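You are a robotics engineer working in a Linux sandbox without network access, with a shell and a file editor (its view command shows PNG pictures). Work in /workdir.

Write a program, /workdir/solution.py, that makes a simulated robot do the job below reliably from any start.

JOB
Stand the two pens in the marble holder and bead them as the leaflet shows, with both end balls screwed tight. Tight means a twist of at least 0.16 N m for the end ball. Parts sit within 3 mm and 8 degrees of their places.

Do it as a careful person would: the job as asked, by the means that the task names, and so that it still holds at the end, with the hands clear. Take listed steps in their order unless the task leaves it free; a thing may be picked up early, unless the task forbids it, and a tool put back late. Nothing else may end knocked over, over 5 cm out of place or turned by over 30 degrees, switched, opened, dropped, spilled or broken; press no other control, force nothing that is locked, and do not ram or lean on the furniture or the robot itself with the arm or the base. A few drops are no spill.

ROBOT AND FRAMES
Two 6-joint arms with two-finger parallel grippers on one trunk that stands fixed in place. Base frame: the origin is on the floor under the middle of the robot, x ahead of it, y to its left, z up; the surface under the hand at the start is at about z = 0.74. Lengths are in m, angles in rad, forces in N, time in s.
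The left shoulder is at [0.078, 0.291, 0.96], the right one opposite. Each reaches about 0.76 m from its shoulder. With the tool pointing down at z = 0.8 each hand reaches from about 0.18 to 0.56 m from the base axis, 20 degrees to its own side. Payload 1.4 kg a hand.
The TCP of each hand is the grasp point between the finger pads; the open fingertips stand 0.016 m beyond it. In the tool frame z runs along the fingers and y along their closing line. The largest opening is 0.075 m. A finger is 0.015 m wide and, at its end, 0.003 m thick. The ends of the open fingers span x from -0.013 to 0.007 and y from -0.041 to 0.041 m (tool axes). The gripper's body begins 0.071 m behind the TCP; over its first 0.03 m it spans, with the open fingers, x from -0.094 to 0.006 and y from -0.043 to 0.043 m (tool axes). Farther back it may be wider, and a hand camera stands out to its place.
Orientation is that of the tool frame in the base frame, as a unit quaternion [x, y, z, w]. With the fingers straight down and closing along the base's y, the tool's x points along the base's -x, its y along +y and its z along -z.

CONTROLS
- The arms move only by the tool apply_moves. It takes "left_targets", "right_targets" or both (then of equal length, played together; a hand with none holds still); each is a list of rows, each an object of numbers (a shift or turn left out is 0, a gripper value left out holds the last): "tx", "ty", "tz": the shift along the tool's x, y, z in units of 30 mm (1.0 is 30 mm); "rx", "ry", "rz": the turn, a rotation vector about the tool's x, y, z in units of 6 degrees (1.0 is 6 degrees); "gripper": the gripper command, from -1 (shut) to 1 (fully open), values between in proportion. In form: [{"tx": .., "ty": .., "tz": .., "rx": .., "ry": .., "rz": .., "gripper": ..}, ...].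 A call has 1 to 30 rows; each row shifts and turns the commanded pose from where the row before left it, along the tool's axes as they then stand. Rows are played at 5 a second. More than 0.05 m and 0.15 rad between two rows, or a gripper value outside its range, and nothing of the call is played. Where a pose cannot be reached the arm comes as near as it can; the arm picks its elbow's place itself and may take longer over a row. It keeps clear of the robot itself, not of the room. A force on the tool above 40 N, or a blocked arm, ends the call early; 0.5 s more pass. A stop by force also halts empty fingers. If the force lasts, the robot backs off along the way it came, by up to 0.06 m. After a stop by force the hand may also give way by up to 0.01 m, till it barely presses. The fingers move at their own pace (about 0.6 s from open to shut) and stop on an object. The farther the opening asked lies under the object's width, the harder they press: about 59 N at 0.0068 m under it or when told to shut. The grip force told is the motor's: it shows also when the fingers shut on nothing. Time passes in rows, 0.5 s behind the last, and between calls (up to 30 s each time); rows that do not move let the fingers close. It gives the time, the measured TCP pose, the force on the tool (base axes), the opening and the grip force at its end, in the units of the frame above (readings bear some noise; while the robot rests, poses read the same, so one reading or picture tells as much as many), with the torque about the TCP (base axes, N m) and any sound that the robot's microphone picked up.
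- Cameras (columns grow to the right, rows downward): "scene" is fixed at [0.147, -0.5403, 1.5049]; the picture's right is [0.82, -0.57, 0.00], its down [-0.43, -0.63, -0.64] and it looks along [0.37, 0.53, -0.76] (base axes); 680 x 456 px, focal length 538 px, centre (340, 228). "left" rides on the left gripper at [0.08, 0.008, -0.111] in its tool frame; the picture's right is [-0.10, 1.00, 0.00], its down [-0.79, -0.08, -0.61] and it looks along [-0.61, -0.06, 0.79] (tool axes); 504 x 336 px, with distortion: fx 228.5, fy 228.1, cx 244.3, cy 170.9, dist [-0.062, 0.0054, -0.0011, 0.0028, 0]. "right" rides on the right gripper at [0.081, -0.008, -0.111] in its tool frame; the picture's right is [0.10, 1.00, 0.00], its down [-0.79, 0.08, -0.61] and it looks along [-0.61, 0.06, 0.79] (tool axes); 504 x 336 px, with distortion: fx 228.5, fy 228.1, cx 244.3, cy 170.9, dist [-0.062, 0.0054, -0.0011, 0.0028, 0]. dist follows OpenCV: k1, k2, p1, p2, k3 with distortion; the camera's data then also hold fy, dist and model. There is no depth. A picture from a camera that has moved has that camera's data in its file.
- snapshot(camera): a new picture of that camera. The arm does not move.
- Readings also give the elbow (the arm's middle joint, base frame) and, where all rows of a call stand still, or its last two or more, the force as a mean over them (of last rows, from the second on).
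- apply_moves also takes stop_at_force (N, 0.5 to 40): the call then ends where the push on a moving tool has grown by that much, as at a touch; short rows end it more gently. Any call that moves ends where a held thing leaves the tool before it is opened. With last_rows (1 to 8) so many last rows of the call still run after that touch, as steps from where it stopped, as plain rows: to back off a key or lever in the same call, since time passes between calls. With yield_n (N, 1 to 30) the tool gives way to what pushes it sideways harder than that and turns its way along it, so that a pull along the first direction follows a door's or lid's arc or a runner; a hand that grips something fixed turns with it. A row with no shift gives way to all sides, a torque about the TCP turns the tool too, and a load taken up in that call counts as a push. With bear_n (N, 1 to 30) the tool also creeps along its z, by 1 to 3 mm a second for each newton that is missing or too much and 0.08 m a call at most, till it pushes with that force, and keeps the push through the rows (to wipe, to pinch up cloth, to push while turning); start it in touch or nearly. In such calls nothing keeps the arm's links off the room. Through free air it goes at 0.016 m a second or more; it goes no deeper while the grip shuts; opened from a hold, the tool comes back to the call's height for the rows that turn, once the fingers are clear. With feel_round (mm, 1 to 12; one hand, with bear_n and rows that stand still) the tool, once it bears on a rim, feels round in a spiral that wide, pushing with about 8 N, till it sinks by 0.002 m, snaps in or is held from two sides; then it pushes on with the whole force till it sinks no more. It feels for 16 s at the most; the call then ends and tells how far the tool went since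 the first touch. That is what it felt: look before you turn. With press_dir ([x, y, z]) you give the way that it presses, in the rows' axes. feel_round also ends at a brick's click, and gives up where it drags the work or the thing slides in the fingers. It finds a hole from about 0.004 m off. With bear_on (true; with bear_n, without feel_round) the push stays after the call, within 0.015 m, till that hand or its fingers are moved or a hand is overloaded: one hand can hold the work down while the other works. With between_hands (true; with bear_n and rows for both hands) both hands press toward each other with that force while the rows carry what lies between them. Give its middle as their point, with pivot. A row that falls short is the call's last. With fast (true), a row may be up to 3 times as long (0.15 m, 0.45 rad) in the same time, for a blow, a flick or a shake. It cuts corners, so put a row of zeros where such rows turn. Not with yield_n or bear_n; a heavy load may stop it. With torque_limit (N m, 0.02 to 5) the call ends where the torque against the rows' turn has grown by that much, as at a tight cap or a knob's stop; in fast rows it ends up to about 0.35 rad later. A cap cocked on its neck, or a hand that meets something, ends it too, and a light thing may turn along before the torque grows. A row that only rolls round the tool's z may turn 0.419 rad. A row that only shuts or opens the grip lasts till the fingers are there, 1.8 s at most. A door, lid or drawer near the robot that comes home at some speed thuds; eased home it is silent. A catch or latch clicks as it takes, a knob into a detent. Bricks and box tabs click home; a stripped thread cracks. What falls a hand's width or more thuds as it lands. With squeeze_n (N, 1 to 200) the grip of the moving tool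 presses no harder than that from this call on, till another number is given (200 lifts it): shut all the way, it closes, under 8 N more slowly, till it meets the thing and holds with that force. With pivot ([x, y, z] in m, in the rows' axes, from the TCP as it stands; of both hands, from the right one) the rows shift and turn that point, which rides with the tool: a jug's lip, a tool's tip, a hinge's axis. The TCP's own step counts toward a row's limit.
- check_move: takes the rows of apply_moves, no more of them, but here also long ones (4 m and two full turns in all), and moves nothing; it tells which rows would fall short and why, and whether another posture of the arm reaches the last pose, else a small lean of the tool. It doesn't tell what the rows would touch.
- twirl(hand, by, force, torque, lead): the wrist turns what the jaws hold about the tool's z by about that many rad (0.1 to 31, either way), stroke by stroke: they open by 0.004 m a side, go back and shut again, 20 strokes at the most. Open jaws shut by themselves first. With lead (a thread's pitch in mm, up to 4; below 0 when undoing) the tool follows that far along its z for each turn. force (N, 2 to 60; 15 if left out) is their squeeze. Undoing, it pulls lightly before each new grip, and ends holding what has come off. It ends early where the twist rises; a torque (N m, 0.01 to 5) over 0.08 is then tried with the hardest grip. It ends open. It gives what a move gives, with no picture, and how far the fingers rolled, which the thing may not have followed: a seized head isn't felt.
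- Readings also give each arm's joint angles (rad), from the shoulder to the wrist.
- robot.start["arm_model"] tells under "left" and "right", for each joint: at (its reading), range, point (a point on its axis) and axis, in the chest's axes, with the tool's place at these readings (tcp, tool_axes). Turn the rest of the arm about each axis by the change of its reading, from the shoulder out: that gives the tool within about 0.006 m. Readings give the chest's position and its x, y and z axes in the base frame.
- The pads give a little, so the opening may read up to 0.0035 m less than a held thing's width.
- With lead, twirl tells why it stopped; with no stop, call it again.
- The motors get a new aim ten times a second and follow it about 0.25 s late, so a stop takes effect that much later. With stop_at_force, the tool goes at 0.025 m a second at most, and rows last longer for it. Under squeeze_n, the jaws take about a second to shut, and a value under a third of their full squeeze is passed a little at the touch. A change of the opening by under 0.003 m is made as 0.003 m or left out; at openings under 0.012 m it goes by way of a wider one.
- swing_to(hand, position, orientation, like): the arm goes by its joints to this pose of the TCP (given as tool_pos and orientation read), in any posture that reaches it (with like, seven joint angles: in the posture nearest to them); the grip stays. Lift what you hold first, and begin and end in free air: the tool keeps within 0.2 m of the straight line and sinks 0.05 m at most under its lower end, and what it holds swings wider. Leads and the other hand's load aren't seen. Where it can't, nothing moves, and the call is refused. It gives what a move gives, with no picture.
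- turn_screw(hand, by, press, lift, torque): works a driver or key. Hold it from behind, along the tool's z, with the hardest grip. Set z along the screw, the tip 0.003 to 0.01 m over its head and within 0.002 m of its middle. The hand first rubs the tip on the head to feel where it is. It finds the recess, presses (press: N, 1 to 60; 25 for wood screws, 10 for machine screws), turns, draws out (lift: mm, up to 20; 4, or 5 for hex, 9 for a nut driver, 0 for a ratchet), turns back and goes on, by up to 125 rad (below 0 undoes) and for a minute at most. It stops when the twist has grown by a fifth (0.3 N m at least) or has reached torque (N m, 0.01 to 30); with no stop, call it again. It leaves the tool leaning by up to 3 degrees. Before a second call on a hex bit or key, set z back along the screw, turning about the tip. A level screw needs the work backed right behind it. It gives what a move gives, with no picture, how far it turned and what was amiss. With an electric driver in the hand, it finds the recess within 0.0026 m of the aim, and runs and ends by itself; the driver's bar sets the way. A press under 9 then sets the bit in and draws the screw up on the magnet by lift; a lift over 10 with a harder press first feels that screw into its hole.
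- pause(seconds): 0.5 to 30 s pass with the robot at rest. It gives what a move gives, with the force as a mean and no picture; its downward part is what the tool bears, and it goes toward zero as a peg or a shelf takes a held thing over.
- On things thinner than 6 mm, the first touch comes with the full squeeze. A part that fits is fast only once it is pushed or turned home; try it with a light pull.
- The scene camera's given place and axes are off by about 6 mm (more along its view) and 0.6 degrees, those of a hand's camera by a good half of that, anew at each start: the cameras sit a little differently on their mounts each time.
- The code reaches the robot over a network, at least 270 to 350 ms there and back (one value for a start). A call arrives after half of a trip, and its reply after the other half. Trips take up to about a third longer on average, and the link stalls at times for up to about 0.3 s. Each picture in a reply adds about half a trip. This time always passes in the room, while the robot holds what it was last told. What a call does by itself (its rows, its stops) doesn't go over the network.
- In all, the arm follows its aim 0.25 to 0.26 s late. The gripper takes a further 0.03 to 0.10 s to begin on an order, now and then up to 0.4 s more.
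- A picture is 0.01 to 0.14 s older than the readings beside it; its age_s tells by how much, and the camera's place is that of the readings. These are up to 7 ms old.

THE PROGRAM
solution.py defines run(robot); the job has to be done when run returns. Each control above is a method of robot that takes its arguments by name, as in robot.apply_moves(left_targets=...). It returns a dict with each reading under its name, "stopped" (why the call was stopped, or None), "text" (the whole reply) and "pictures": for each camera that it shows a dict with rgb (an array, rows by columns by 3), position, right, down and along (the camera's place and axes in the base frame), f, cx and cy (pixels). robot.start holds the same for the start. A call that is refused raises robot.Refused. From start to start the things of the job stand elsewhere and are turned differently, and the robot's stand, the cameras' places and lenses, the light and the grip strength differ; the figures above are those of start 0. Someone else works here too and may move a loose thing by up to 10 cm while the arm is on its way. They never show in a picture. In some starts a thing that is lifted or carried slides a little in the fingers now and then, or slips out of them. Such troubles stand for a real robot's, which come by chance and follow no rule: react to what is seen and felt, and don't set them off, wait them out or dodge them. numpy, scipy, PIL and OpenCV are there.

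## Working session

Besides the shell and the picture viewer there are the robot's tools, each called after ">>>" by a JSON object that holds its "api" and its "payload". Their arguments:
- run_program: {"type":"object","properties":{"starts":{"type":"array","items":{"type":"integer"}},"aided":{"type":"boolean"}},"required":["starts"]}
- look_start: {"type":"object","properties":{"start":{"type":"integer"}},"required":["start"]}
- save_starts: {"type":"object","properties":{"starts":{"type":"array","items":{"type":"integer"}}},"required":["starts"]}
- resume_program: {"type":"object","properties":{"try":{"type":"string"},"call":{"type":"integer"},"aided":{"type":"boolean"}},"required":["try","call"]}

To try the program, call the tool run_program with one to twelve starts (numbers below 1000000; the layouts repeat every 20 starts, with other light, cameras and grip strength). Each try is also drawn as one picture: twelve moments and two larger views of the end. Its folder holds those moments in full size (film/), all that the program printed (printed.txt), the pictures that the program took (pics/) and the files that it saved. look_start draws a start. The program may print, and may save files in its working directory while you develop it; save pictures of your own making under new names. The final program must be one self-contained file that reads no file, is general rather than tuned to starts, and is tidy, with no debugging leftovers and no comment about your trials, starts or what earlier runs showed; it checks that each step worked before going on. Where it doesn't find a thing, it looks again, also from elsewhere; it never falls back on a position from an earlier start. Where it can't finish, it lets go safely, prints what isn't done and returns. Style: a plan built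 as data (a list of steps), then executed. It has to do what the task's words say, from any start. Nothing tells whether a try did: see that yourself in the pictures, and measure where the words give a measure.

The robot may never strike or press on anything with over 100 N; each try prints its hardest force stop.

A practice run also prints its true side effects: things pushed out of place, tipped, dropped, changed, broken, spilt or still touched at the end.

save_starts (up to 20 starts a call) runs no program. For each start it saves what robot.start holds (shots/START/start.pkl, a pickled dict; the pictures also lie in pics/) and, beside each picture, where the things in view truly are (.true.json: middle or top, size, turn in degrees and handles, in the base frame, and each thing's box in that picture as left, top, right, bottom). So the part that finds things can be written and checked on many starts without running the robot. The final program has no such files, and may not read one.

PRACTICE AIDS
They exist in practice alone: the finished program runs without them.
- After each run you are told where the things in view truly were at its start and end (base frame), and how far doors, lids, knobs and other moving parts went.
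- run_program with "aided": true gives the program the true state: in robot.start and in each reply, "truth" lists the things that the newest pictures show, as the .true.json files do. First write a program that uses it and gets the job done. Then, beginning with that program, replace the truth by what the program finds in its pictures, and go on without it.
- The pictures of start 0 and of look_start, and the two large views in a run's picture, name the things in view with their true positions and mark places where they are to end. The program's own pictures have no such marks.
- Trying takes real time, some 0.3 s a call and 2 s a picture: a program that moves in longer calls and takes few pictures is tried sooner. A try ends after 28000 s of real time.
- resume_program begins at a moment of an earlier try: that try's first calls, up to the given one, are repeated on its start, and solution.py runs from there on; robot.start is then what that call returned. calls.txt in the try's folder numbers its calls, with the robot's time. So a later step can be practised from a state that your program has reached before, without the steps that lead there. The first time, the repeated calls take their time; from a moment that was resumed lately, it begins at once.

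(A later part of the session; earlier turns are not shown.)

```bash
cd /workdir; cp solution.py tmp/solution_059.py; sed -n 1,490p solution.py
```

```text
"""Stand two pens in the marble holder, bead them as the leaflet shows and screw on the end balls.

The arms' readings are several degrees off, so the program first surveys the table with both hand
cameras and fits the arms' errors and the places of the parts to those pictures. It then works
through PLAN. Every step looks again before it acts, checks its result and is repeated if need be.
"""
from contextlib import contextmanager, suppress
from dataclasses import dataclass, field, replace
from functools import cached_property, partial
from itertools import islice, product
from typing import Callable, NamedTuple

import cv2
import numpy as np
from scipy.optimize import linear_sum_assignment
from scipy.spatial.transform import Rotation

cv2.setNumThreads(1)


class Trouble(Exception):
    """A step could not be done, or did not have the effect that it should have."""


class FallsShort(Trouble):
    """An arm did not get to a pose."""


class NoRoom(Trouble):
    """No pose was found in which a hand can do something."""


# ----------------------------------------------------------------------------------------------
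# Geometry
# ----------------------------------------------------------------------------------------------

TABLE = 0.74
UP = np.array([0.0, 0.0, 1.0])


def dot(a, b):
    return np.einsum("...i,...i", a, b)


def norm(v):
    return np.sqrt(dot(v, v))


def unit(v):
    return v / np.maximum(norm(v), 1e-12)[..., None]


def largest(v):
    return np.maximum(np.maximum(v[..., 0], v[..., 1]), v[..., 2])


def level(angle):
    """The horizontal unit vector with this heading."""
    return np.stack([np.cos(angle), np.sin(angle), np.zeros_like(angle)], -1)


def heading_of(v):
    return np.arctan2(v[..., 1], v[..., 0])


def turn(vector):
    """Rotation matrices from rotation vectors."""
    vector = np.asarray(vector, float)
    return Rotation.from_rotvec(vector.reshape(-1, 3)).as_matrix().reshape(vector.shape + (3,))


def turn_vector(matrix):
    return Rotation.from_matrix(matrix).as_rotvec()


def attitude(heading, pitch, roll=0.0):
    """Tool axes (columns), from radians. All zero is fingers down; pitch tips them ahead."""
    heading, pitch, roll = (np.asarray(a, float)[..., None]
                            for a in np.broadcast_arrays(heading, pitch, roll))
    ahead = level(heading[..., 0])
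    left = np.cross(UP, ahead)
    side = np.cos(roll) * left + np.sin(roll) * UP
    down = np.sin(roll) * left - np.cos(roll) * UP
    z = np.cos(pitch) * down + np.sin(pitch) * ahead
    return np.stack([np.cross(side, z), side, z], -1)


def frame_along(z):
    """Some axes (columns) whose third one is z."""
    x = unit(np.cross(z, [1.0, 0.0, 0.0] if abs(z[2]) > 0.7 else UP))
    return np.stack([x, np.cross(z, x), z], -1)


def grid(*values):
    """All combinations of the given values, as one flat array for each argument."""
    return [a.ravel() for a in np.meshgrid(*values, indexing="ij")]


def degrees_from(first, last, step):
    return np.radians(np.arange(first, last + 1e-6, step))


@dataclass(eq=False)
class Box:
    """An obstacle: a box with rounded edges, which makes it a ball or a rod if it is thin."""
    middle: np.ndarray
    half: tuple
    axes: np.ndarray = field(default_factory=lambda: np.eye(3))
    radius: float = 0.0

    def distance(self, points):
        beyond = np.abs((points - self.middle) @ self.axes) - self.half
        return norm(np.maximum(beyond, 0)) + np.minimum(largest(beyond), 0) - self.radius

    def corners(self):
        return self.middle + (np.stack(grid(*[[-1, 1]] * 3), -1) * self.half) @ self.axes.T

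    def hides(self, eye, points):
        """Whether the box lies between the eye and the points."""
        start, way = (eye - self.middle) @ self.axes, (points - eye) @ self.axes + 1e-9
        half = np.copysign(np.add(self.half, self.radius), way)
        enter, leave = largest((-half - start) / way), -largest((start - half) / way)
        return (enter < leave) & (enter < 1) & (leave > 0)


# ----------------------------------------------------------------------------------------------
# Arms
# ----------------------------------------------------------------------------------------------

SHOULDER_OUT, UPPER_ARM, FOREARM, FOREARM_BEND, WRIST = 0.02, 0.26407, 0.25226, 0.24004, 0.074
TCP_FROM_WRIST = np.array([0.04403, 0.0, 0.16636])
JOINTS = [0, 1, 3, 4, 5, 6]
MID_POSTURE = np.array([0.5, 0.2, 1.8, 0.9, 1.57, 0.0])
FULLY_OPEN = 0.075
ROBOT_STAND = Box(np.array([-0.1, 0.0, 0.81]), (0.258, 0.6, 0.048))

# The hand as balls in the tool frame: x, z and radius for a finger; x, y, z and radius for the rest.
FINGER_BALLS = np.array([
    [0.003, 0.014, 0.002], [-0.005, 0.014, 0.002],
    [0.002, 0.005, 0.003], [-0.005, 0.005, 0.003], [-0.012, 0.005, 0.003],
    [0.001, -0.006, 0.004], [-0.010, -0.006, 0.004], [-0.020, -0.006, 0.004],
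    [0.000, -0.018, 0.005], [-0.015, -0.018, 0.005], [-0.029, -0.018, 0.005],
    [-0.003, -0.034, 0.009], [-0.022, -0.034, 0.008], [-0.042, -0.036, 0.007],
    [-0.008, -0.056, 0.014], [-0.035, -0.056, 0.013], [-0.060, -0.052, 0.011],
    [-0.084, -0.056, 0.010]])
PALM_BALLS = np.array(
    [[x, y, -0.086, 0.019] for x in (-0.011, -0.044, -0.077) for y in (-0.026, 0.0, 0.026)]
    + [[-0.044, 0, -0.125, 0.036], [-0.044, 0, -0.166, 0.042],
       [0.01, 0, -0.122, 0.011], [0.032, 0, -0.122, 0.011], [0.054, 0, -0.122, 0.011],
       [0.083, 0, -0.122, 0.018]])
MOTOR_OUT, MOTOR_RADIUS, LINK_RADIUS = 0.068, 0.042, 0.047

# What the readings leave out, as slices of an arm's error vector, and how large each part may be.
# The joints' errors are their six offsets, then their sags under load, then their gains.
JOINT_ERRORS = slice(0, 18)
BASE_TURN, BASE_SHIFT, LENS_TURN, LENS_SHIFT = (slice(i, i + 3) for i in (18, 21, 24, 27))
ERROR_SPREAD = np.r_[[0.02] * 3, [0.05] * 3, [0.003] * 3, [0.015] * 3, [0.012] * 6,
                     [0.015] * 3, [0.008] * 3, [0.005] * 3, [0.0005] * 3]


class Arm:
    """One arm: its kinematics, the errors of its readings and its present state.

    Joint vectors are always as read. Poses are true ones unless their name says 'read'.
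    """

    def __init__(self, name, start):
        self.name = name
        self.side = 1 if name == "right" else -1
        self.base = np.array([0.06, -0.3 * self.side, 0.96])
        self.low, self.high = np.array(start["arm_model"][name]["range"])[JOINTS].T
        self.error = np.zeros(len(ERROR_SPREAD))
        self.expected_error = np.zeros(len(ERROR_SPREAD))
        self.table_tone = np.zeros(3, np.float32)
        self.load = np.zeros((0, 4))
        self.mounts = []
        self.off_centre = [0.0]
        self.read(start)
        self.aim = self.q.copy()
        self.note_mount(start["pictures"][name])

    def read(self, reply):
        """Take over the readings of a reply."""
        axes = self.chain(np.array(reply[f"{self.name}_joint angles"])[JOINTS])[1]
        self.q = self.solve(np.array(reply[f"{self.name}_tool_pos"]), axes)[0]
        self.width = reply[f"{self.name}_gripper_width"]
        self.squeeze = reply[f"{self.name}_grasp_force"]

    def note_mount(self, picture):
        """Average where the pictures' data put the camera in the tool frame."""
        point, axes = self.chain(self.q)[:2]
        lens = np.stack([picture[key] for key in ("right", "down", "along")], -1)
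        self.mounts.append(np.r_[axes.T @ (picture["position"] - point), turn_vector(axes.T @ lens)])
        mean = np.mean(self.mounts, 0)
        self.mount_read = mean[:3], turn(mean[3:])

    def chain(self, q):
        """Forward kinematics: the TCP, the tool's axes, and each joint's point and axis."""
        q = np.asarray(q, float)
        out = level(self.side * q[..., 0])
        across = np.cross(UP, out)

        def link(angle):
            return np.sin(angle)[..., None] * out + np.cos(angle)[..., None] * UP

        tilt = q[..., 1:4].sum(-1)
        shoulder = self.base + SHOULDER_OUT * out
        elbow = shoulder + UPPER_ARM * link(q[..., 1])
        knuckle = elbow + FOREARM * link(q[..., 1] + q[..., 2] - FOREARM_BEND)
        wrist = knuckle + WRIST * link(tilt)
        swing, spin = self.side * (np.pi / 2 - q[..., 4:5]), self.side * q[..., 5:6]
        hinge = link(tilt + np.pi / 2)
        z = np.cos(swing) * link(tilt) + np.sin(swing) * across
        x = np.cos(spin) * hinge + np.sin(spin) * np.cross(z, hinge)
        axes = np.stack([x, np.cross(z, x), z], -1)
        points = np.stack([self.base + 0 * out, shoulder, elbow, knuckle, wrist, wrist], -2)
        pivots = np.stack([self.side * UP + 0 * out, across, across, across,
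                           self.side * hinge, self.side * z], -2)
        return wrist + axes @ TCP_FROM_WRIST, axes, points, pivots

    def solve(self, point, axes):
        """Inverse kinematics: the joints, and how far (rad) they stay from their limits."""
        wrist = point - axes @ TCP_FROM_WRIST - self.base
        bearing = heading_of(wrist)
        out = level(bearing)
        x, y, z = np.moveaxis(np.broadcast_to(axes, wrist.shape + (3,)), -1, 0)
        tilt = np.arctan2(dot(z, out), z[..., 2]) % (2 * np.pi)
        far = norm(wrist[..., :2]) - SHOULDER_OUT - WRIST * np.sin(tilt)
        high = wrist[..., 2] - WRIST * np.cos(tilt)
        cosine = (far**2 + high**2 - UPPER_ARM**2 - FOREARM**2) / (2 * UPPER_ARM * FOREARM)
        bend = np.arccos(np.clip(cosine, -1, 1))
        lift = np.arctan2(far, high) - np.arctan2(FOREARM * np.sin(bend),
                                                  UPPER_ARM + FOREARM * np.cos(bend))
        hinge = np.cos(tilt)[..., None] * out - np.sin(tilt)[..., None] * UP
        swing = np.arcsin(np.clip(dot(z, np.cross(UP, out)), -1, 1))
        q = np.stack([self.side * bearing, lift, bend + FOREARM_BEND,
                      tilt - lift - bend - FOREARM_BEND, np.pi / 2 - self.side * swing,
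                      self.side * np.arctan2(-dot(y, hinge), dot(x, hinge))], -1)
        slack = np.minimum(np.minimum(q - self.low, self.high - q).min(-1), bend - 0.25)
        return q, np.minimum(slack, 1.3 - np.abs(swing))

    def error_terms(self, q):
        """What the offset, the sag and the gain of each joint are multiplied by."""
        tcp, _, points, pivots = self.chain(q)
        shoulder, elbow, knuckle, wrist = (points[..., i, :] for i in (1, 2, 3, 4))
        masses = [((shoulder + elbow) / 2, 1.4, 2), ((elbow + knuckle) / 2, 1.0, 3),
                  ((knuckle + wrist) / 2, 0.45, 4), (wrist, 0.4, 5), (0.6 * wrist + 0.4 * tcp, 0.7, 6)]
        weight = sum(-9.81 * mass * (np.arange(6) < carried_by)
                     * np.cross(pivots, middle[..., None, :] - points)[..., 2]
                     for middle, mass, carried_by in masses)
        return np.stack([np.ones_like(weight), weight, q - MID_POSTURE], -2)

    def joint_error(self, q):
        return (self.error_terms(q) * self.error[JOINT_ERRORS].reshape(3, 6)).sum(-2)

    def true_chain(self, q):
        """Like chain, but where the arm truly is at these readings."""
        tcp, axes, points, pivots = self.chain(q + self.joint_error(q))
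        skew, base = turn(self.error[BASE_TURN]), self.base + self.error[BASE_SHIFT]
        return ((tcp - self.base) @ skew.T + base, skew @ axes,
                (points - self.base) @ skew.T + base, pivots @ skew.T)

    def pose(self, q=None):
        return self.true_chain(self.q if q is None else q)[:2]

    def joints_for(self, point, axes):
        """The readings that put the tool at a true pose, and their distance from the limits."""
        skew = turn(self.error[BASE_TURN])
        true, slack = self.solve((point - self.base - self.error[BASE_SHIFT]) @ skew + self.base,
                                 skew.T @ axes)
        q = true - self.joint_error(true - self.joint_error(true))
        room = np.minimum(np.minimum(q - self.low, self.high - q).min(-1),
                          q[..., 2] - FOREARM_BEND - 0.25)
        return q, np.minimum(room, slack + 0.1)

    def mount(self):
        """The camera's true place and axes in the tool frame."""
        point, axes = self.mount_read
        skew = turn(self.error[LENS_TURN])
        return skew @ point + self.error[LENS_SHIFT], skew @ axes

    def camera(self, q):
        tcp, axes = self.pose(q)
        point, lens = self.mount()
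        return tcp + axes @ point, axes @ lens

    def sight(self, q, rays, points):
        """By how much (rad) the rays of pictures taken at q miss these points, and how that
        changes with the points and with the arm's errors."""
        tcp, axes, joints, pivots = self.true_chain(q)
        shift, lens = self.mount()
        reach = points - tcp - axes @ shift
        first = unit(np.cross(rays, [0.0, 1.0, 0.0]))
        across = np.stack([first, np.cross(rays, first)], -2) @ np.swapaxes(axes @ lens, -1, -2)
        by_point = across / norm(reach)[:, None, None]
        by_joint = np.cross(pivots, points[:, None] - joints)[:, None] * self.error_terms(q)[..., None]
        fixed, tool = np.broadcast_to(np.eye(3), axes.shape), np.swapaxes(axes, -1, -2)
        moves = np.concatenate([by_joint.reshape(len(points), -1, 3),
                                np.cross(fixed, (points - self.base)[:, None]), fixed,
                                np.cross(tool, (points - tcp)[:, None]), tool], 1)
        return dot(by_point, reach[:, None]), by_point, -by_point @ np.swapaxes(moves, -1, -2)

    def hand_balls(self, width):
        """The hand and its load as rows of x, y, z (tool frame) and radius."""
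        x, z, radius = FINGER_BALLS.T
        fingers = [np.stack([x, sign * (width / 2 + radius), z, radius], -1) for sign in (-1, 1)]
        return np.vstack(fingers + [PALM_BALLS, self.load])

    def balls(self, chain, width):
        """Middles and radii of balls that fill the hand, the wrist's motor and the forearm."""
        tcp, axes, points, pivots = chain
        hand = self.hand_balls(width)
        share = np.linspace(0, 1, 5)[:, None]
        forearm = points[..., 3:4, :] * (1 - share) + points[..., 2:3, :] * share
        motor = points[..., 4:5, :] - MOTOR_OUT * self.side * pivots[..., 4:5, :]
        middles = tcp[..., None, :] + hand[:, :3] @ np.swapaxes(axes, -1, -2)
        return np.concatenate([middles, motor, forearm], -2), np.r_[hand[:, 3], MOTOR_RADIUS, [LINK_RADIUS] * 5]

    def self_clearance(self, q, width, other, other_q=None, other_width=None):
        """Room (m) to the stand, the arms' bases, the own upper arm and the other arm.

        The robot itself goes by the readings, so the hands' bodies also keep apart as read.
        """
        chain = self.chain(q)
        middles, radii = self.balls(chain, width)
        room = (ROBOT_STAND.distance(middles) - radii).min(-1) - 0.007
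        hand, shoulder = middles[..., :-5, :], chain[2][..., 1:2, :]
        for start, way, radius in ((shoulder, chain[2][..., 2:3, :] - shoulder, 0.065),
                                   (self.base, -0.1 * UP, 0.065), (other.base, -0.1 * UP, 0.08)):
            share = np.clip(dot(hand - start, way) / dot(way, way), 0, 1)[..., None]
            room = np.minimum(room, (norm(hand - start - share * way) - radii[:-5]).min(-1) - radius)
        other_q = other.q if other_q is None else other_q
        for ours, chain, first in ((middles, other.chain(other_q), 2 * len(FINGER_BALLS)),
                                   (self.balls(self.true_chain(q), width)[0], other.true_chain(other_q), 0)):
            theirs, their_radii = (part[first:] for part in other.balls(chain, other_width or other.width))
            ours = ours[..., first:, :]
            squares = dot(ours, ours)[..., None] + dot(theirs, theirs) - 2 * ours @ theirs.T
            gaps = np.sqrt(np.maximum(squares, 0)) - radii[first:, None] - their_radii
            margins = np.where(radii[first:, None] + their_radii > 0.025, 0.008, 0.002)
            room = np.minimum(room, (gaps - margins).min((-1, -2)))
        return room

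    def clearance(self, q, width, obstacles):
        """Room (m) to the table and the obstacles, less a margin that grows away from the tips."""
        middles, radii = self.balls(self.true_chain(q), width)
        reach = norm(self.hand_balls(0)[:, :3] - [0, 0, 0.014])
        radii = radii + np.r_[np.minimum(0.04 * reach, 0.006), 0.006, [0.01] * 5]
        room = (middles[..., 2] - TABLE - radii).min(-1)
        flat, size = middles.reshape(-1, 3), np.tile(radii, room.size)
        gaps = np.full(len(flat), np.inf)
        for box in obstacles:
            extent = np.abs(box.axes) @ box.half + box.radius + 0.03
            near = np.flatnonzero(flat[:, 2] - size < box.middle[2] + extent[2])
            near = near[(np.abs(flat[near, :2] - box.middle[:2]) < extent[:2] + size[near, None]).all(-1)]
            gaps[near] = np.minimum(gaps[near], box.distance(flat[near]) - size[near])
        return np.minimum(np.minimum(room, 0.03), gaps.reshape(middles.shape[:-1]).min(-1))


# ----------------------------------------------------------------------------------------------
# Motion
# ----------------------------------------------------------------------------------------------

ROW_KEYS = ("tx", "ty", "tz", "rx", "ry", "rz")
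ROW_UNITS = np.r_[[0.03] * 3, [np.radians(6)] * 3]
FAST, STEADY, SLOW, CREEP = 1.0, 0.6, 0.25, 0.05


def way_up(point):
    """The way up from a place, per unit of height. Beside the robot's stand it leans away from that."""
    return UP + [np.clip(10 * (0.21 - point[0]), 0, 0.4), 0, 0]


class Motion:
    """Drives the arms along paths that are given in joint readings."""

    def __init__(self, robot):
        self.robot = robot
        self.arms = [Arm(name, robot.start) for name in ("left", "right")]

    def other(self, arm):
        return self.arms[arm is self.arms[0]]

    def call(self, control, **arguments):
        try:
            reply = getattr(self.robot, control)(**arguments)
        except self.robot.Refused as refusal:
            raise Trouble(f"the robot refused {control}: {refusal}") from None
        for arm in self.arms if control not in ("snapshot", "check_move") else ():
            arm.read(reply)
        return reply

    @staticmethod
    def rows(arm, path, pace):
        """Rows that shift the arm's aim as the path runs, easing out at its end, and the last aim."""
        fine = np.vstack([np.linspace(a, b, int(np.abs(b - a).max() / 0.02) + 2)[:-1]
                          for a, b in zip(path, path[1:])] + [path[-1]])
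        tcp, axes = arm.chain(fine)[:2]
        swing = norm(turn_vector(np.swapaxes(axes[:-1], 1, 2) @ axes[1:]))
        cost = np.max([norm(np.diff(tcp, axis=0)) / 0.036, swing / 0.115,
                       np.abs(np.diff(fine, axis=0)).max(1) / 0.15], 0) / pace
        spent = np.r_[0, np.cumsum(cost + 1e-9)]
        brake = 0.25 * (spent[-1] > 1)
        marks = np.r_[np.linspace(0, spent[-1] - brake, int(spent[-1] - brake) + 2), [spent[-1]] * bool(brake)]
        aims = np.stack([np.interp(marks, spent, joint) for joint in fine.T], -1) + arm.aim - path[0]
        tcp, axes = arm.chain(aims)[:2]
        back = np.swapaxes(axes[:-1], 1, 2)
        steps = np.c_[dot(back, np.diff(tcp, axis=0)[:, None]), turn_vector(back @ axes[1:])] / ROW_UNITS
        return [dict(zip(ROW_KEYS, step)) for step in steps.tolist()], aims[-1]

    def can_follow(self, arm, path):
        """Ask the robot if it can follow a short path of joints."""
        rows = self.rows(arm, np.vstack([arm.q, path]), FAST)[0]
        return "fall short" not in self.call("check_move", **{f"{arm.name}_targets": rows[:30]})["text"]

    def follow(self, arm, path, pace=STEADY, start=None, **limits):
        """Move along a path of joints. Stop at a limit of force or torque, and tell if it did."""
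        rows, arm.aim = self.rows(arm, np.vstack([arm.q if start is None else start, path]), pace)
        limits = {name: value for name, value in limits.items() if value}
        for first in range(0, len(rows), 30):
            reply = self.call("apply_moves", **{f"{arm.name}_targets": rows[first:first + 30]}, **limits)
            short = "out of reach" in reply["text"]
            if reply["stopped"] or short:
                arm.aim = arm.q.copy()
                if short:
                    raise FallsShort(f"the {arm.name} arm falls short")
                if not limits:
                    raise Trouble(f"the {arm.name} arm {reply['stopped']}")
                return True
        return False

    def slide(self, arm, point, axes=None, pace=SLOW, touch=0):
        """Move the tool along a straight line. The touch allows for a stretched arm's greater friction."""
        begin, old = arm.pose()
        swing = np.zeros(3) if axes is None else turn_vector(axes @ old.T)
        count = int(max(norm(point - begin) / 0.01, norm(swing) / 0.08)) + 1
        share = np.arange(1, count + 1)[:, None] / count
        path, slack = arm.joints_for(begin + share * (point - begin), turn(share * swing) @ old)
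        if slack.min() < -0.05:
            raise FallsShort(f"the {arm.name} arm cannot reach along the line")
        stretch = np.clip(0.7 / (path[-1, 2] - FOREARM_BEND), 1, 1.6)
        return self.follow(arm, path, pace, stop_at_force=float(touch * stretch))

    def settle(self, arm, point, tolerance=0.0005):
        """Nudge the tool till the readings put it at a point. Its height matters less."""
        for _ in range(6):
            tcp = arm.pose()[0]
            if norm((point - tcp) * [1, 1, 0.5]) < tolerance:
                break
            self.slide(arm, tcp + (0.7 if norm(point - tcp) < 0.003 else 1) * (point - tcp))

    def grip(self, arm, width, squeeze=200):
        row = {"gripper": 2 * width / FULLY_OPEN - 1}
        self.call("apply_moves", **{f"{arm.name}_targets": [row]}, squeeze_n=squeeze)

    def room(self, arm, q, zones):
        """The room that an arm has to the robot itself and to each of some lists of obstacles."""
        return np.array([arm.self_clearance(q, arm.width, self.other(arm))]
                        + [arm.clearance(q, arm.width, zone) for zone in zones if zone])

    @staticmethod
    def retreats(arm, q):
        """Postures above and behind the given one, drawn in or out if the arm needs it."""
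        point, axes = arm.pose(q)
        ways = np.array([[0.04, 0], [0.09, 0], [0.15, 0], [0, 0.07], [0.08, 0.1]]) @ [way_up(point), -axes[:, 2]]
        inward = np.array([0, 0.03, -0.03, 0.06, 0.1])[:, None] * unit((arm.base - point) * [1, 1, 0])
        options, slack = arm.joints_for(point + ways[:, None] + inward, axes)
        return [row[np.argmax(able)] for row, able in zip(options, slack > 0.05) if able.any()] or [q]

    def route(self, arm, goal, *zones):
        """A path of joints to the goal that keeps well clear of everything, or the next best, or None.

        Where an end of the path lies close to a zone or within it, the room has to grow from there.
        """
        begin, end = self.room(arm, np.array([arm.q, goal]), zones).T[..., None]
        chance, tight = np.random.default_rng(0), []
        first, last = self.retreats(arm, arm.q), self.retreats(arm, goal)
        vias = [[]] + [[q] for q in first + last] + [[a, b] for a in first for b in last]
        vias.sort(key=lambda via: norm(np.diff([arm.q] + via + [goal], axis=0)).sum())
        vias += [[chance.choice(first), np.clip((arm.q + goal) / 2 + chance.normal([0, -0.3, 0, 0, 0, 0], 0.3),
                                                arm.low + 0.3, arm.high - 0.3), chance.choice(last)]
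                 for _ in range(40)]
        for via in vias:
            stops = [arm.q] + via + [goal]
            path = np.vstack([np.linspace(a, b, int(np.abs(b - a).max() / 0.025) + 2)[1:]
                              for a, b in zip(stops, stops[1:])])
            gone = np.cumsum(norm(np.diff(arm.chain(np.vstack([arm.q, path]))[0], axis=0)))
            wanted = np.minimum(begin + 0.15 * gone, end + 0.15 * (gone[-1] - gone)) - 0.002
            room = self.room(arm, path, zones)
            lack = (np.minimum(wanted, 0.013) - room).max()
            if lack <= 0:
```

```bash
cd /workdir; cat src/p6_look.py | grep -v "note("; grep -n "#" solution.py | grep -v "# ---" | cut -c1-160
```

```text
# ----------------------------------------------------------------------------------------------
# Looking
# ----------------------------------------------------------------------------------------------


class Observer:
    """Takes pictures, and keeps the calibration and the scene up to date with them."""

    def __init__(self, robot):
        self.motion = Motion(robot)
        self.arms = self.motion.arms
        self.calibration = Calibration(self.arms)
        self.scene = Scene(self.calibration)
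        self.planner = Planner(self.motion, self.scene)
        self.last_seen = HANDY

    def obstacles(self, *but):
        return self.scene.obstacles(*but) if self.scene.table else [UNKNOWN_TABLE]

    def route(self, arm, q):
        """A path to a posture that, if it can, also stays out of where a moved thing may be."""
        path = self.motion.route(arm, q, self.obstacles(), self.scene.keep_out) if self.scene.keep_out else None
        return self.motion.route(arm, q, self.obstacles()) if path is None else path

    def go(self, arm, q, pace=FAST):
        path = self.route(arm, q)
        if path is None:
            raise Trouble(f"the {arm.name} arm has no clear way")
        self.motion.follow(arm, path, pace)

    def park(self, arm):
        q = posture(arm, *PARKED)
        if np.abs(q - arm.q).max() > 0.08:
            self.go(arm, q)

    def park_both(self):
        """Park the upper hand first. If the other one is in its way, park that one first."""
        upper, lower = sorted(self.arms, key=lambda arm: -arm.pose()[0][2])
        with suppress(Trouble):
            self.park(upper)
        self.park(lower)
        self.park(upper)

    def open_wide(self, arm):
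        if arm.width < FULLY_OPEN - 0.005 and not len(arm.load):
            self.motion.grip(arm, FULLY_OPEN)

    def snap(self, arm):
        picture = self.motion.call("snapshot", camera=arm.name)["pictures"][arm.name]
        arm.note_mount(picture)
        self.calibration.views.append(View(arm, self.motion.other(arm), picture))
        return self.calibration.views[-1]

    def look(self, arm, *but):
        """Take a picture and refine the calibration with the lying beads that it shows."""
        view = self.snap(arm)
        for bead in self.scene.beads:
            if bead not in but:
                self.scene.sight(view, bead, 0.004)
        self.calibration.adjust()
        return view

    def look_at(self, target, distance, elevation=1.0, earlier=(), *but):
        """A picture of a place from above, from another side than the earlier pictures."""
        ways = [unit(view.eye - target) for view in earlier]
        for arm, q in self.planner.outlooks(target, distance, elevation, ways, self.scene.screens(*but)):
            self.park(self.motion.other(arm))
            path = self.route(arm, q)
            if path is not None:
                with suppress(FallsShort):
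                    self.motion.follow(arm, path, FAST)
                self.open_wide(arm)
                return self.look(arm, *but)
        raise Trouble("no camera can be brought to look there")

    def survey(self):
        """Look over the table with both cameras, calibrate the arms and find what is there."""
        self.park_both()
        views = []
        for arm in self.arms:
            own = []
            for pose in SURVEY:
                self.go(arm, posture(arm, *pose))
                own.append(self.snap(arm))
            self.park(arm)
            views += own
        self.make_sense_of(views)

    def make_sense_of(self, views):
        scene, calibration = self.scene, self.calibration
        for arm in self.arms:
            own = [view for view in views if view.arm is arm]
            arm.error[:] = 0
            arm.error[LENS_SHIFT] = arm.expected_error[LENS_SHIFT] = fit_mount(own)
            for view in own:
                view.place()
            arm.table_tone += table_tone(own)
        scene.pens, calibration.marks = {}, []
        calibration.bootstrap(views)
        for _ in range(2):
            scene.beads, calibration.marks = [], []
            scene.find_holder(views)
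            scene.find_furnishing(views)
            for name in PEN_TONES:
                if name not in scene.pens:
                    scene.find_pen(name, views)
            scene.find_beads(views, [name for name, kind in KINDS.items() for _ in range(kind.wanted)])
            miss = calibration.adjust(4)
        for bead in sorted(scene.beads, key=lambda bead: -len(bead.mark.sightings)):
            if bead in scene.beads:
                scene.drop_doubles(bead)
        if miss > 1.5 or len(scene.beads) < 8:
            scene.table = None
            raise Trouble("the pictures of the table do not agree")

    def tidy_up(self):
        for view in self.calibration.views:
            view.forget()

    def look_round(self, target, distance, count, *but):
        views = []
        for _ in range(count):
            views.append(self.look_at(target, distance, 1.0, views, *but))
        return views

    def search(self, near, find):
        """Look round a place, then over the whole table, till find(views, area) has a result to give."""
        everywhere = np.stack(grid([0.3, 0.5], [-0.28, -0.06, 0.16, 0.34], [TABLE]), -1)
        for place in [near] + sorted(everywhere, key=lambda place: norm(place - near)):
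            self.tidy_up()
            try:
                views = self.look_round(np.r_[place[:2], TABLE], 0.3, 3)
            except Trouble:
                continue
            found = find(views, place[:2] + np.array([[-0.17], [0.17]]))
            if found:
                return found
        raise Trouble("it is nowhere to be seen")

    def check_holder(self):
        """Look where the holder is, keeping clear of wherever it may be. Tells if it has been moved."""
        scene, old = self.scene, self.scene.holder
        tall = any(pen.hole for pen in scene.pens.values())
        scene.keep_out = [Box(old.middle, (0.12, 0.09, 0.14 if tall else 0.02), old.axes, 0.02)
                          if old else UNKNOWN_TABLE]
        try:
            pose = scene.track_holder(self.look_at(old.middle + HOLDER_HALF[2] * UP, 0.26), 0.39) if old else None
            if pose is None:
                self.search(old.middle if old else HANDY, scene.find_holder)
            else:
                scene.set_holder(pose)
        finally:
            scene.keep_out = []
        return not old or np.abs(scene.holder.distance(old.corners())).max() > 0.005

    def confirm(self, pen, camera):
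        """Whether a pen is seen standing with its newest part, by this camera or else from elsewhere."""
        views = [self.snap(camera)]
        while True:
            screens = self.scene.screens(pen)
            shares = pen_tints(views[-1], pen, screens)
            bare = bool(pen.beads) and pen.beads[-1] != "end ball" and bead_lead(views[-1], pen, screens) < 0.16
            if shares[-1] > 0.6 and np.nanmean(shares) > 0.6 and not bare:
                return True
            if len(views) == 4:
                return False
            if len(views) == 1:
                self.check_holder()
            views.append(self.look_at(pen.at(pen.stack_top()), 0.2, 0.4, views, pen))

    def locate_pen(self, name):
        """Look closely at a lying pen, and search for it if it is not where it was."""
        scene = self.scene
        near = scene.pens[name].at(-0.02) if name in scene.pens else self.last_seen
        for _ in range(3):
            if name in scene.pens:
                near = scene.pens[name].at(-0.02)
                views = self.look_round(near, 0.22, 2)
                if scene.find_pen(name, views, near[:2] + np.array([[-0.08], [0.08]]), scene.pens.pop(name).axis):
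                    return scene.pens[name]
            self.search(near, lambda views, area: scene.find_pen(name, views, area))
        raise Trouble(f"the {name} pen cannot be made out")

    def examine(self, bead):
        """Look closely at a lying bead for its place and its axis. False if it is not there."""
        scene, views, fit = self.scene, [], None
        bead.mark = scene.new_mark(bead.middle)
        for elevation in (1.15, 0.7, 1.3, 0.9):
            views.append(self.look_at(bead.middle, 0.18, elevation, views, bead))
            if scene.sight(views[-1], bead, 0.008):
                self.calibration.adjust()
            if len(views) - len(bead.mark.sightings) > 1:
                break
            fit = scene.fit_axis(bead, views) if len(bead.mark.sightings) > 1 else None
            if fit and fit[2] > 0.02:
                break
        if not fit:
            return False
        bead.mark.sightings.clear()
        bead.mark, bead.axis = scene.new_mark(fit[0]), fit[1]
        for view in views:
            scene.sight(view, bead, 0.002)
        scene.drop_doubles(bead)
        self.calibration.adjust()
        return True

    def locate_bead(self, name, wanted_at):
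        """The lying bead of this kind nearest to a place, closely looked at. It is searched for if need be."""
        scene = self.scene
        bead = min((bead for bead in scene.beads if bead.name == name),
                   key=lambda bead: norm(bead.middle - wanted_at), default=None)
        if bead:
            if self.examine(bead):
                return bead
            scene.beads.remove(bead)
            self.last_seen = bead.middle
        return self.search_bead(name)

    def search_bead(self, name):
        """Search for a bead of this kind that is not among the known ones."""
        scene = self.scene
        scene.decoys = []
        for _ in range(4):
            bead, = self.search(self.last_seen, lambda views, area: scene.find_beads(views, [name], area))
            if self.examine(bead):
                return bead
            scene.beads.remove(bead)
            scene.decoys += bead.boxes()
        raise Trouble(f"the {name} cannot be made out")
34:# Geometry
127:# Arms
137:# The hand as balls in the tool frame: x, z and radius for a finger; x, y, z and radius for the rest.
153:# What the readings leave out, as slices of an arm's error vector, and how large each part may be.
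154:# The joints' errors are their six offsets, then their sags under load, then their gains.
360:# Motion
498:# Pictures
501:# In the tool frame, with y counted from the pad: a finger's corners, its outline in the hand's own
502:# picture, and the corners of its end.
514:# Log colours to redness, blueness and lightness. Lightness counts less, as shadows change it.
684:# Maps of the table
812:# Calibration
909:# The things on the table
919:    tilts: tuple = (0.55, 1.57)  # how far its axis leans when it lies on its side
963:# Along a pen, from its middle towards the rod's end.
1559:# Choosing poses
1563:ROD_IN_SIGHT = np.radians(-11)  # at a lower pitch, a held bead hides the rod from the hand's camera
1565:# Poses of the left hand (x, y, z, then heading, pitch and roll in degrees); the right one mirrors them.
1580:HAND_MARGINS = [(0.007, 0.0), (0.004, 0.5), (0.001, 2.0)]  # room between the two hands, and what it costs
2027:# Looking
2258:# Handling
2265:# Where to aim, one try after the other, beside the place that the pictures give: with a bead ahead and
2266:# to the side, with a pen to the side.
2750:# The job
2754:AWKWARD = 2.0  # from this cost of a grasp on, it may pay to move the thing first
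```

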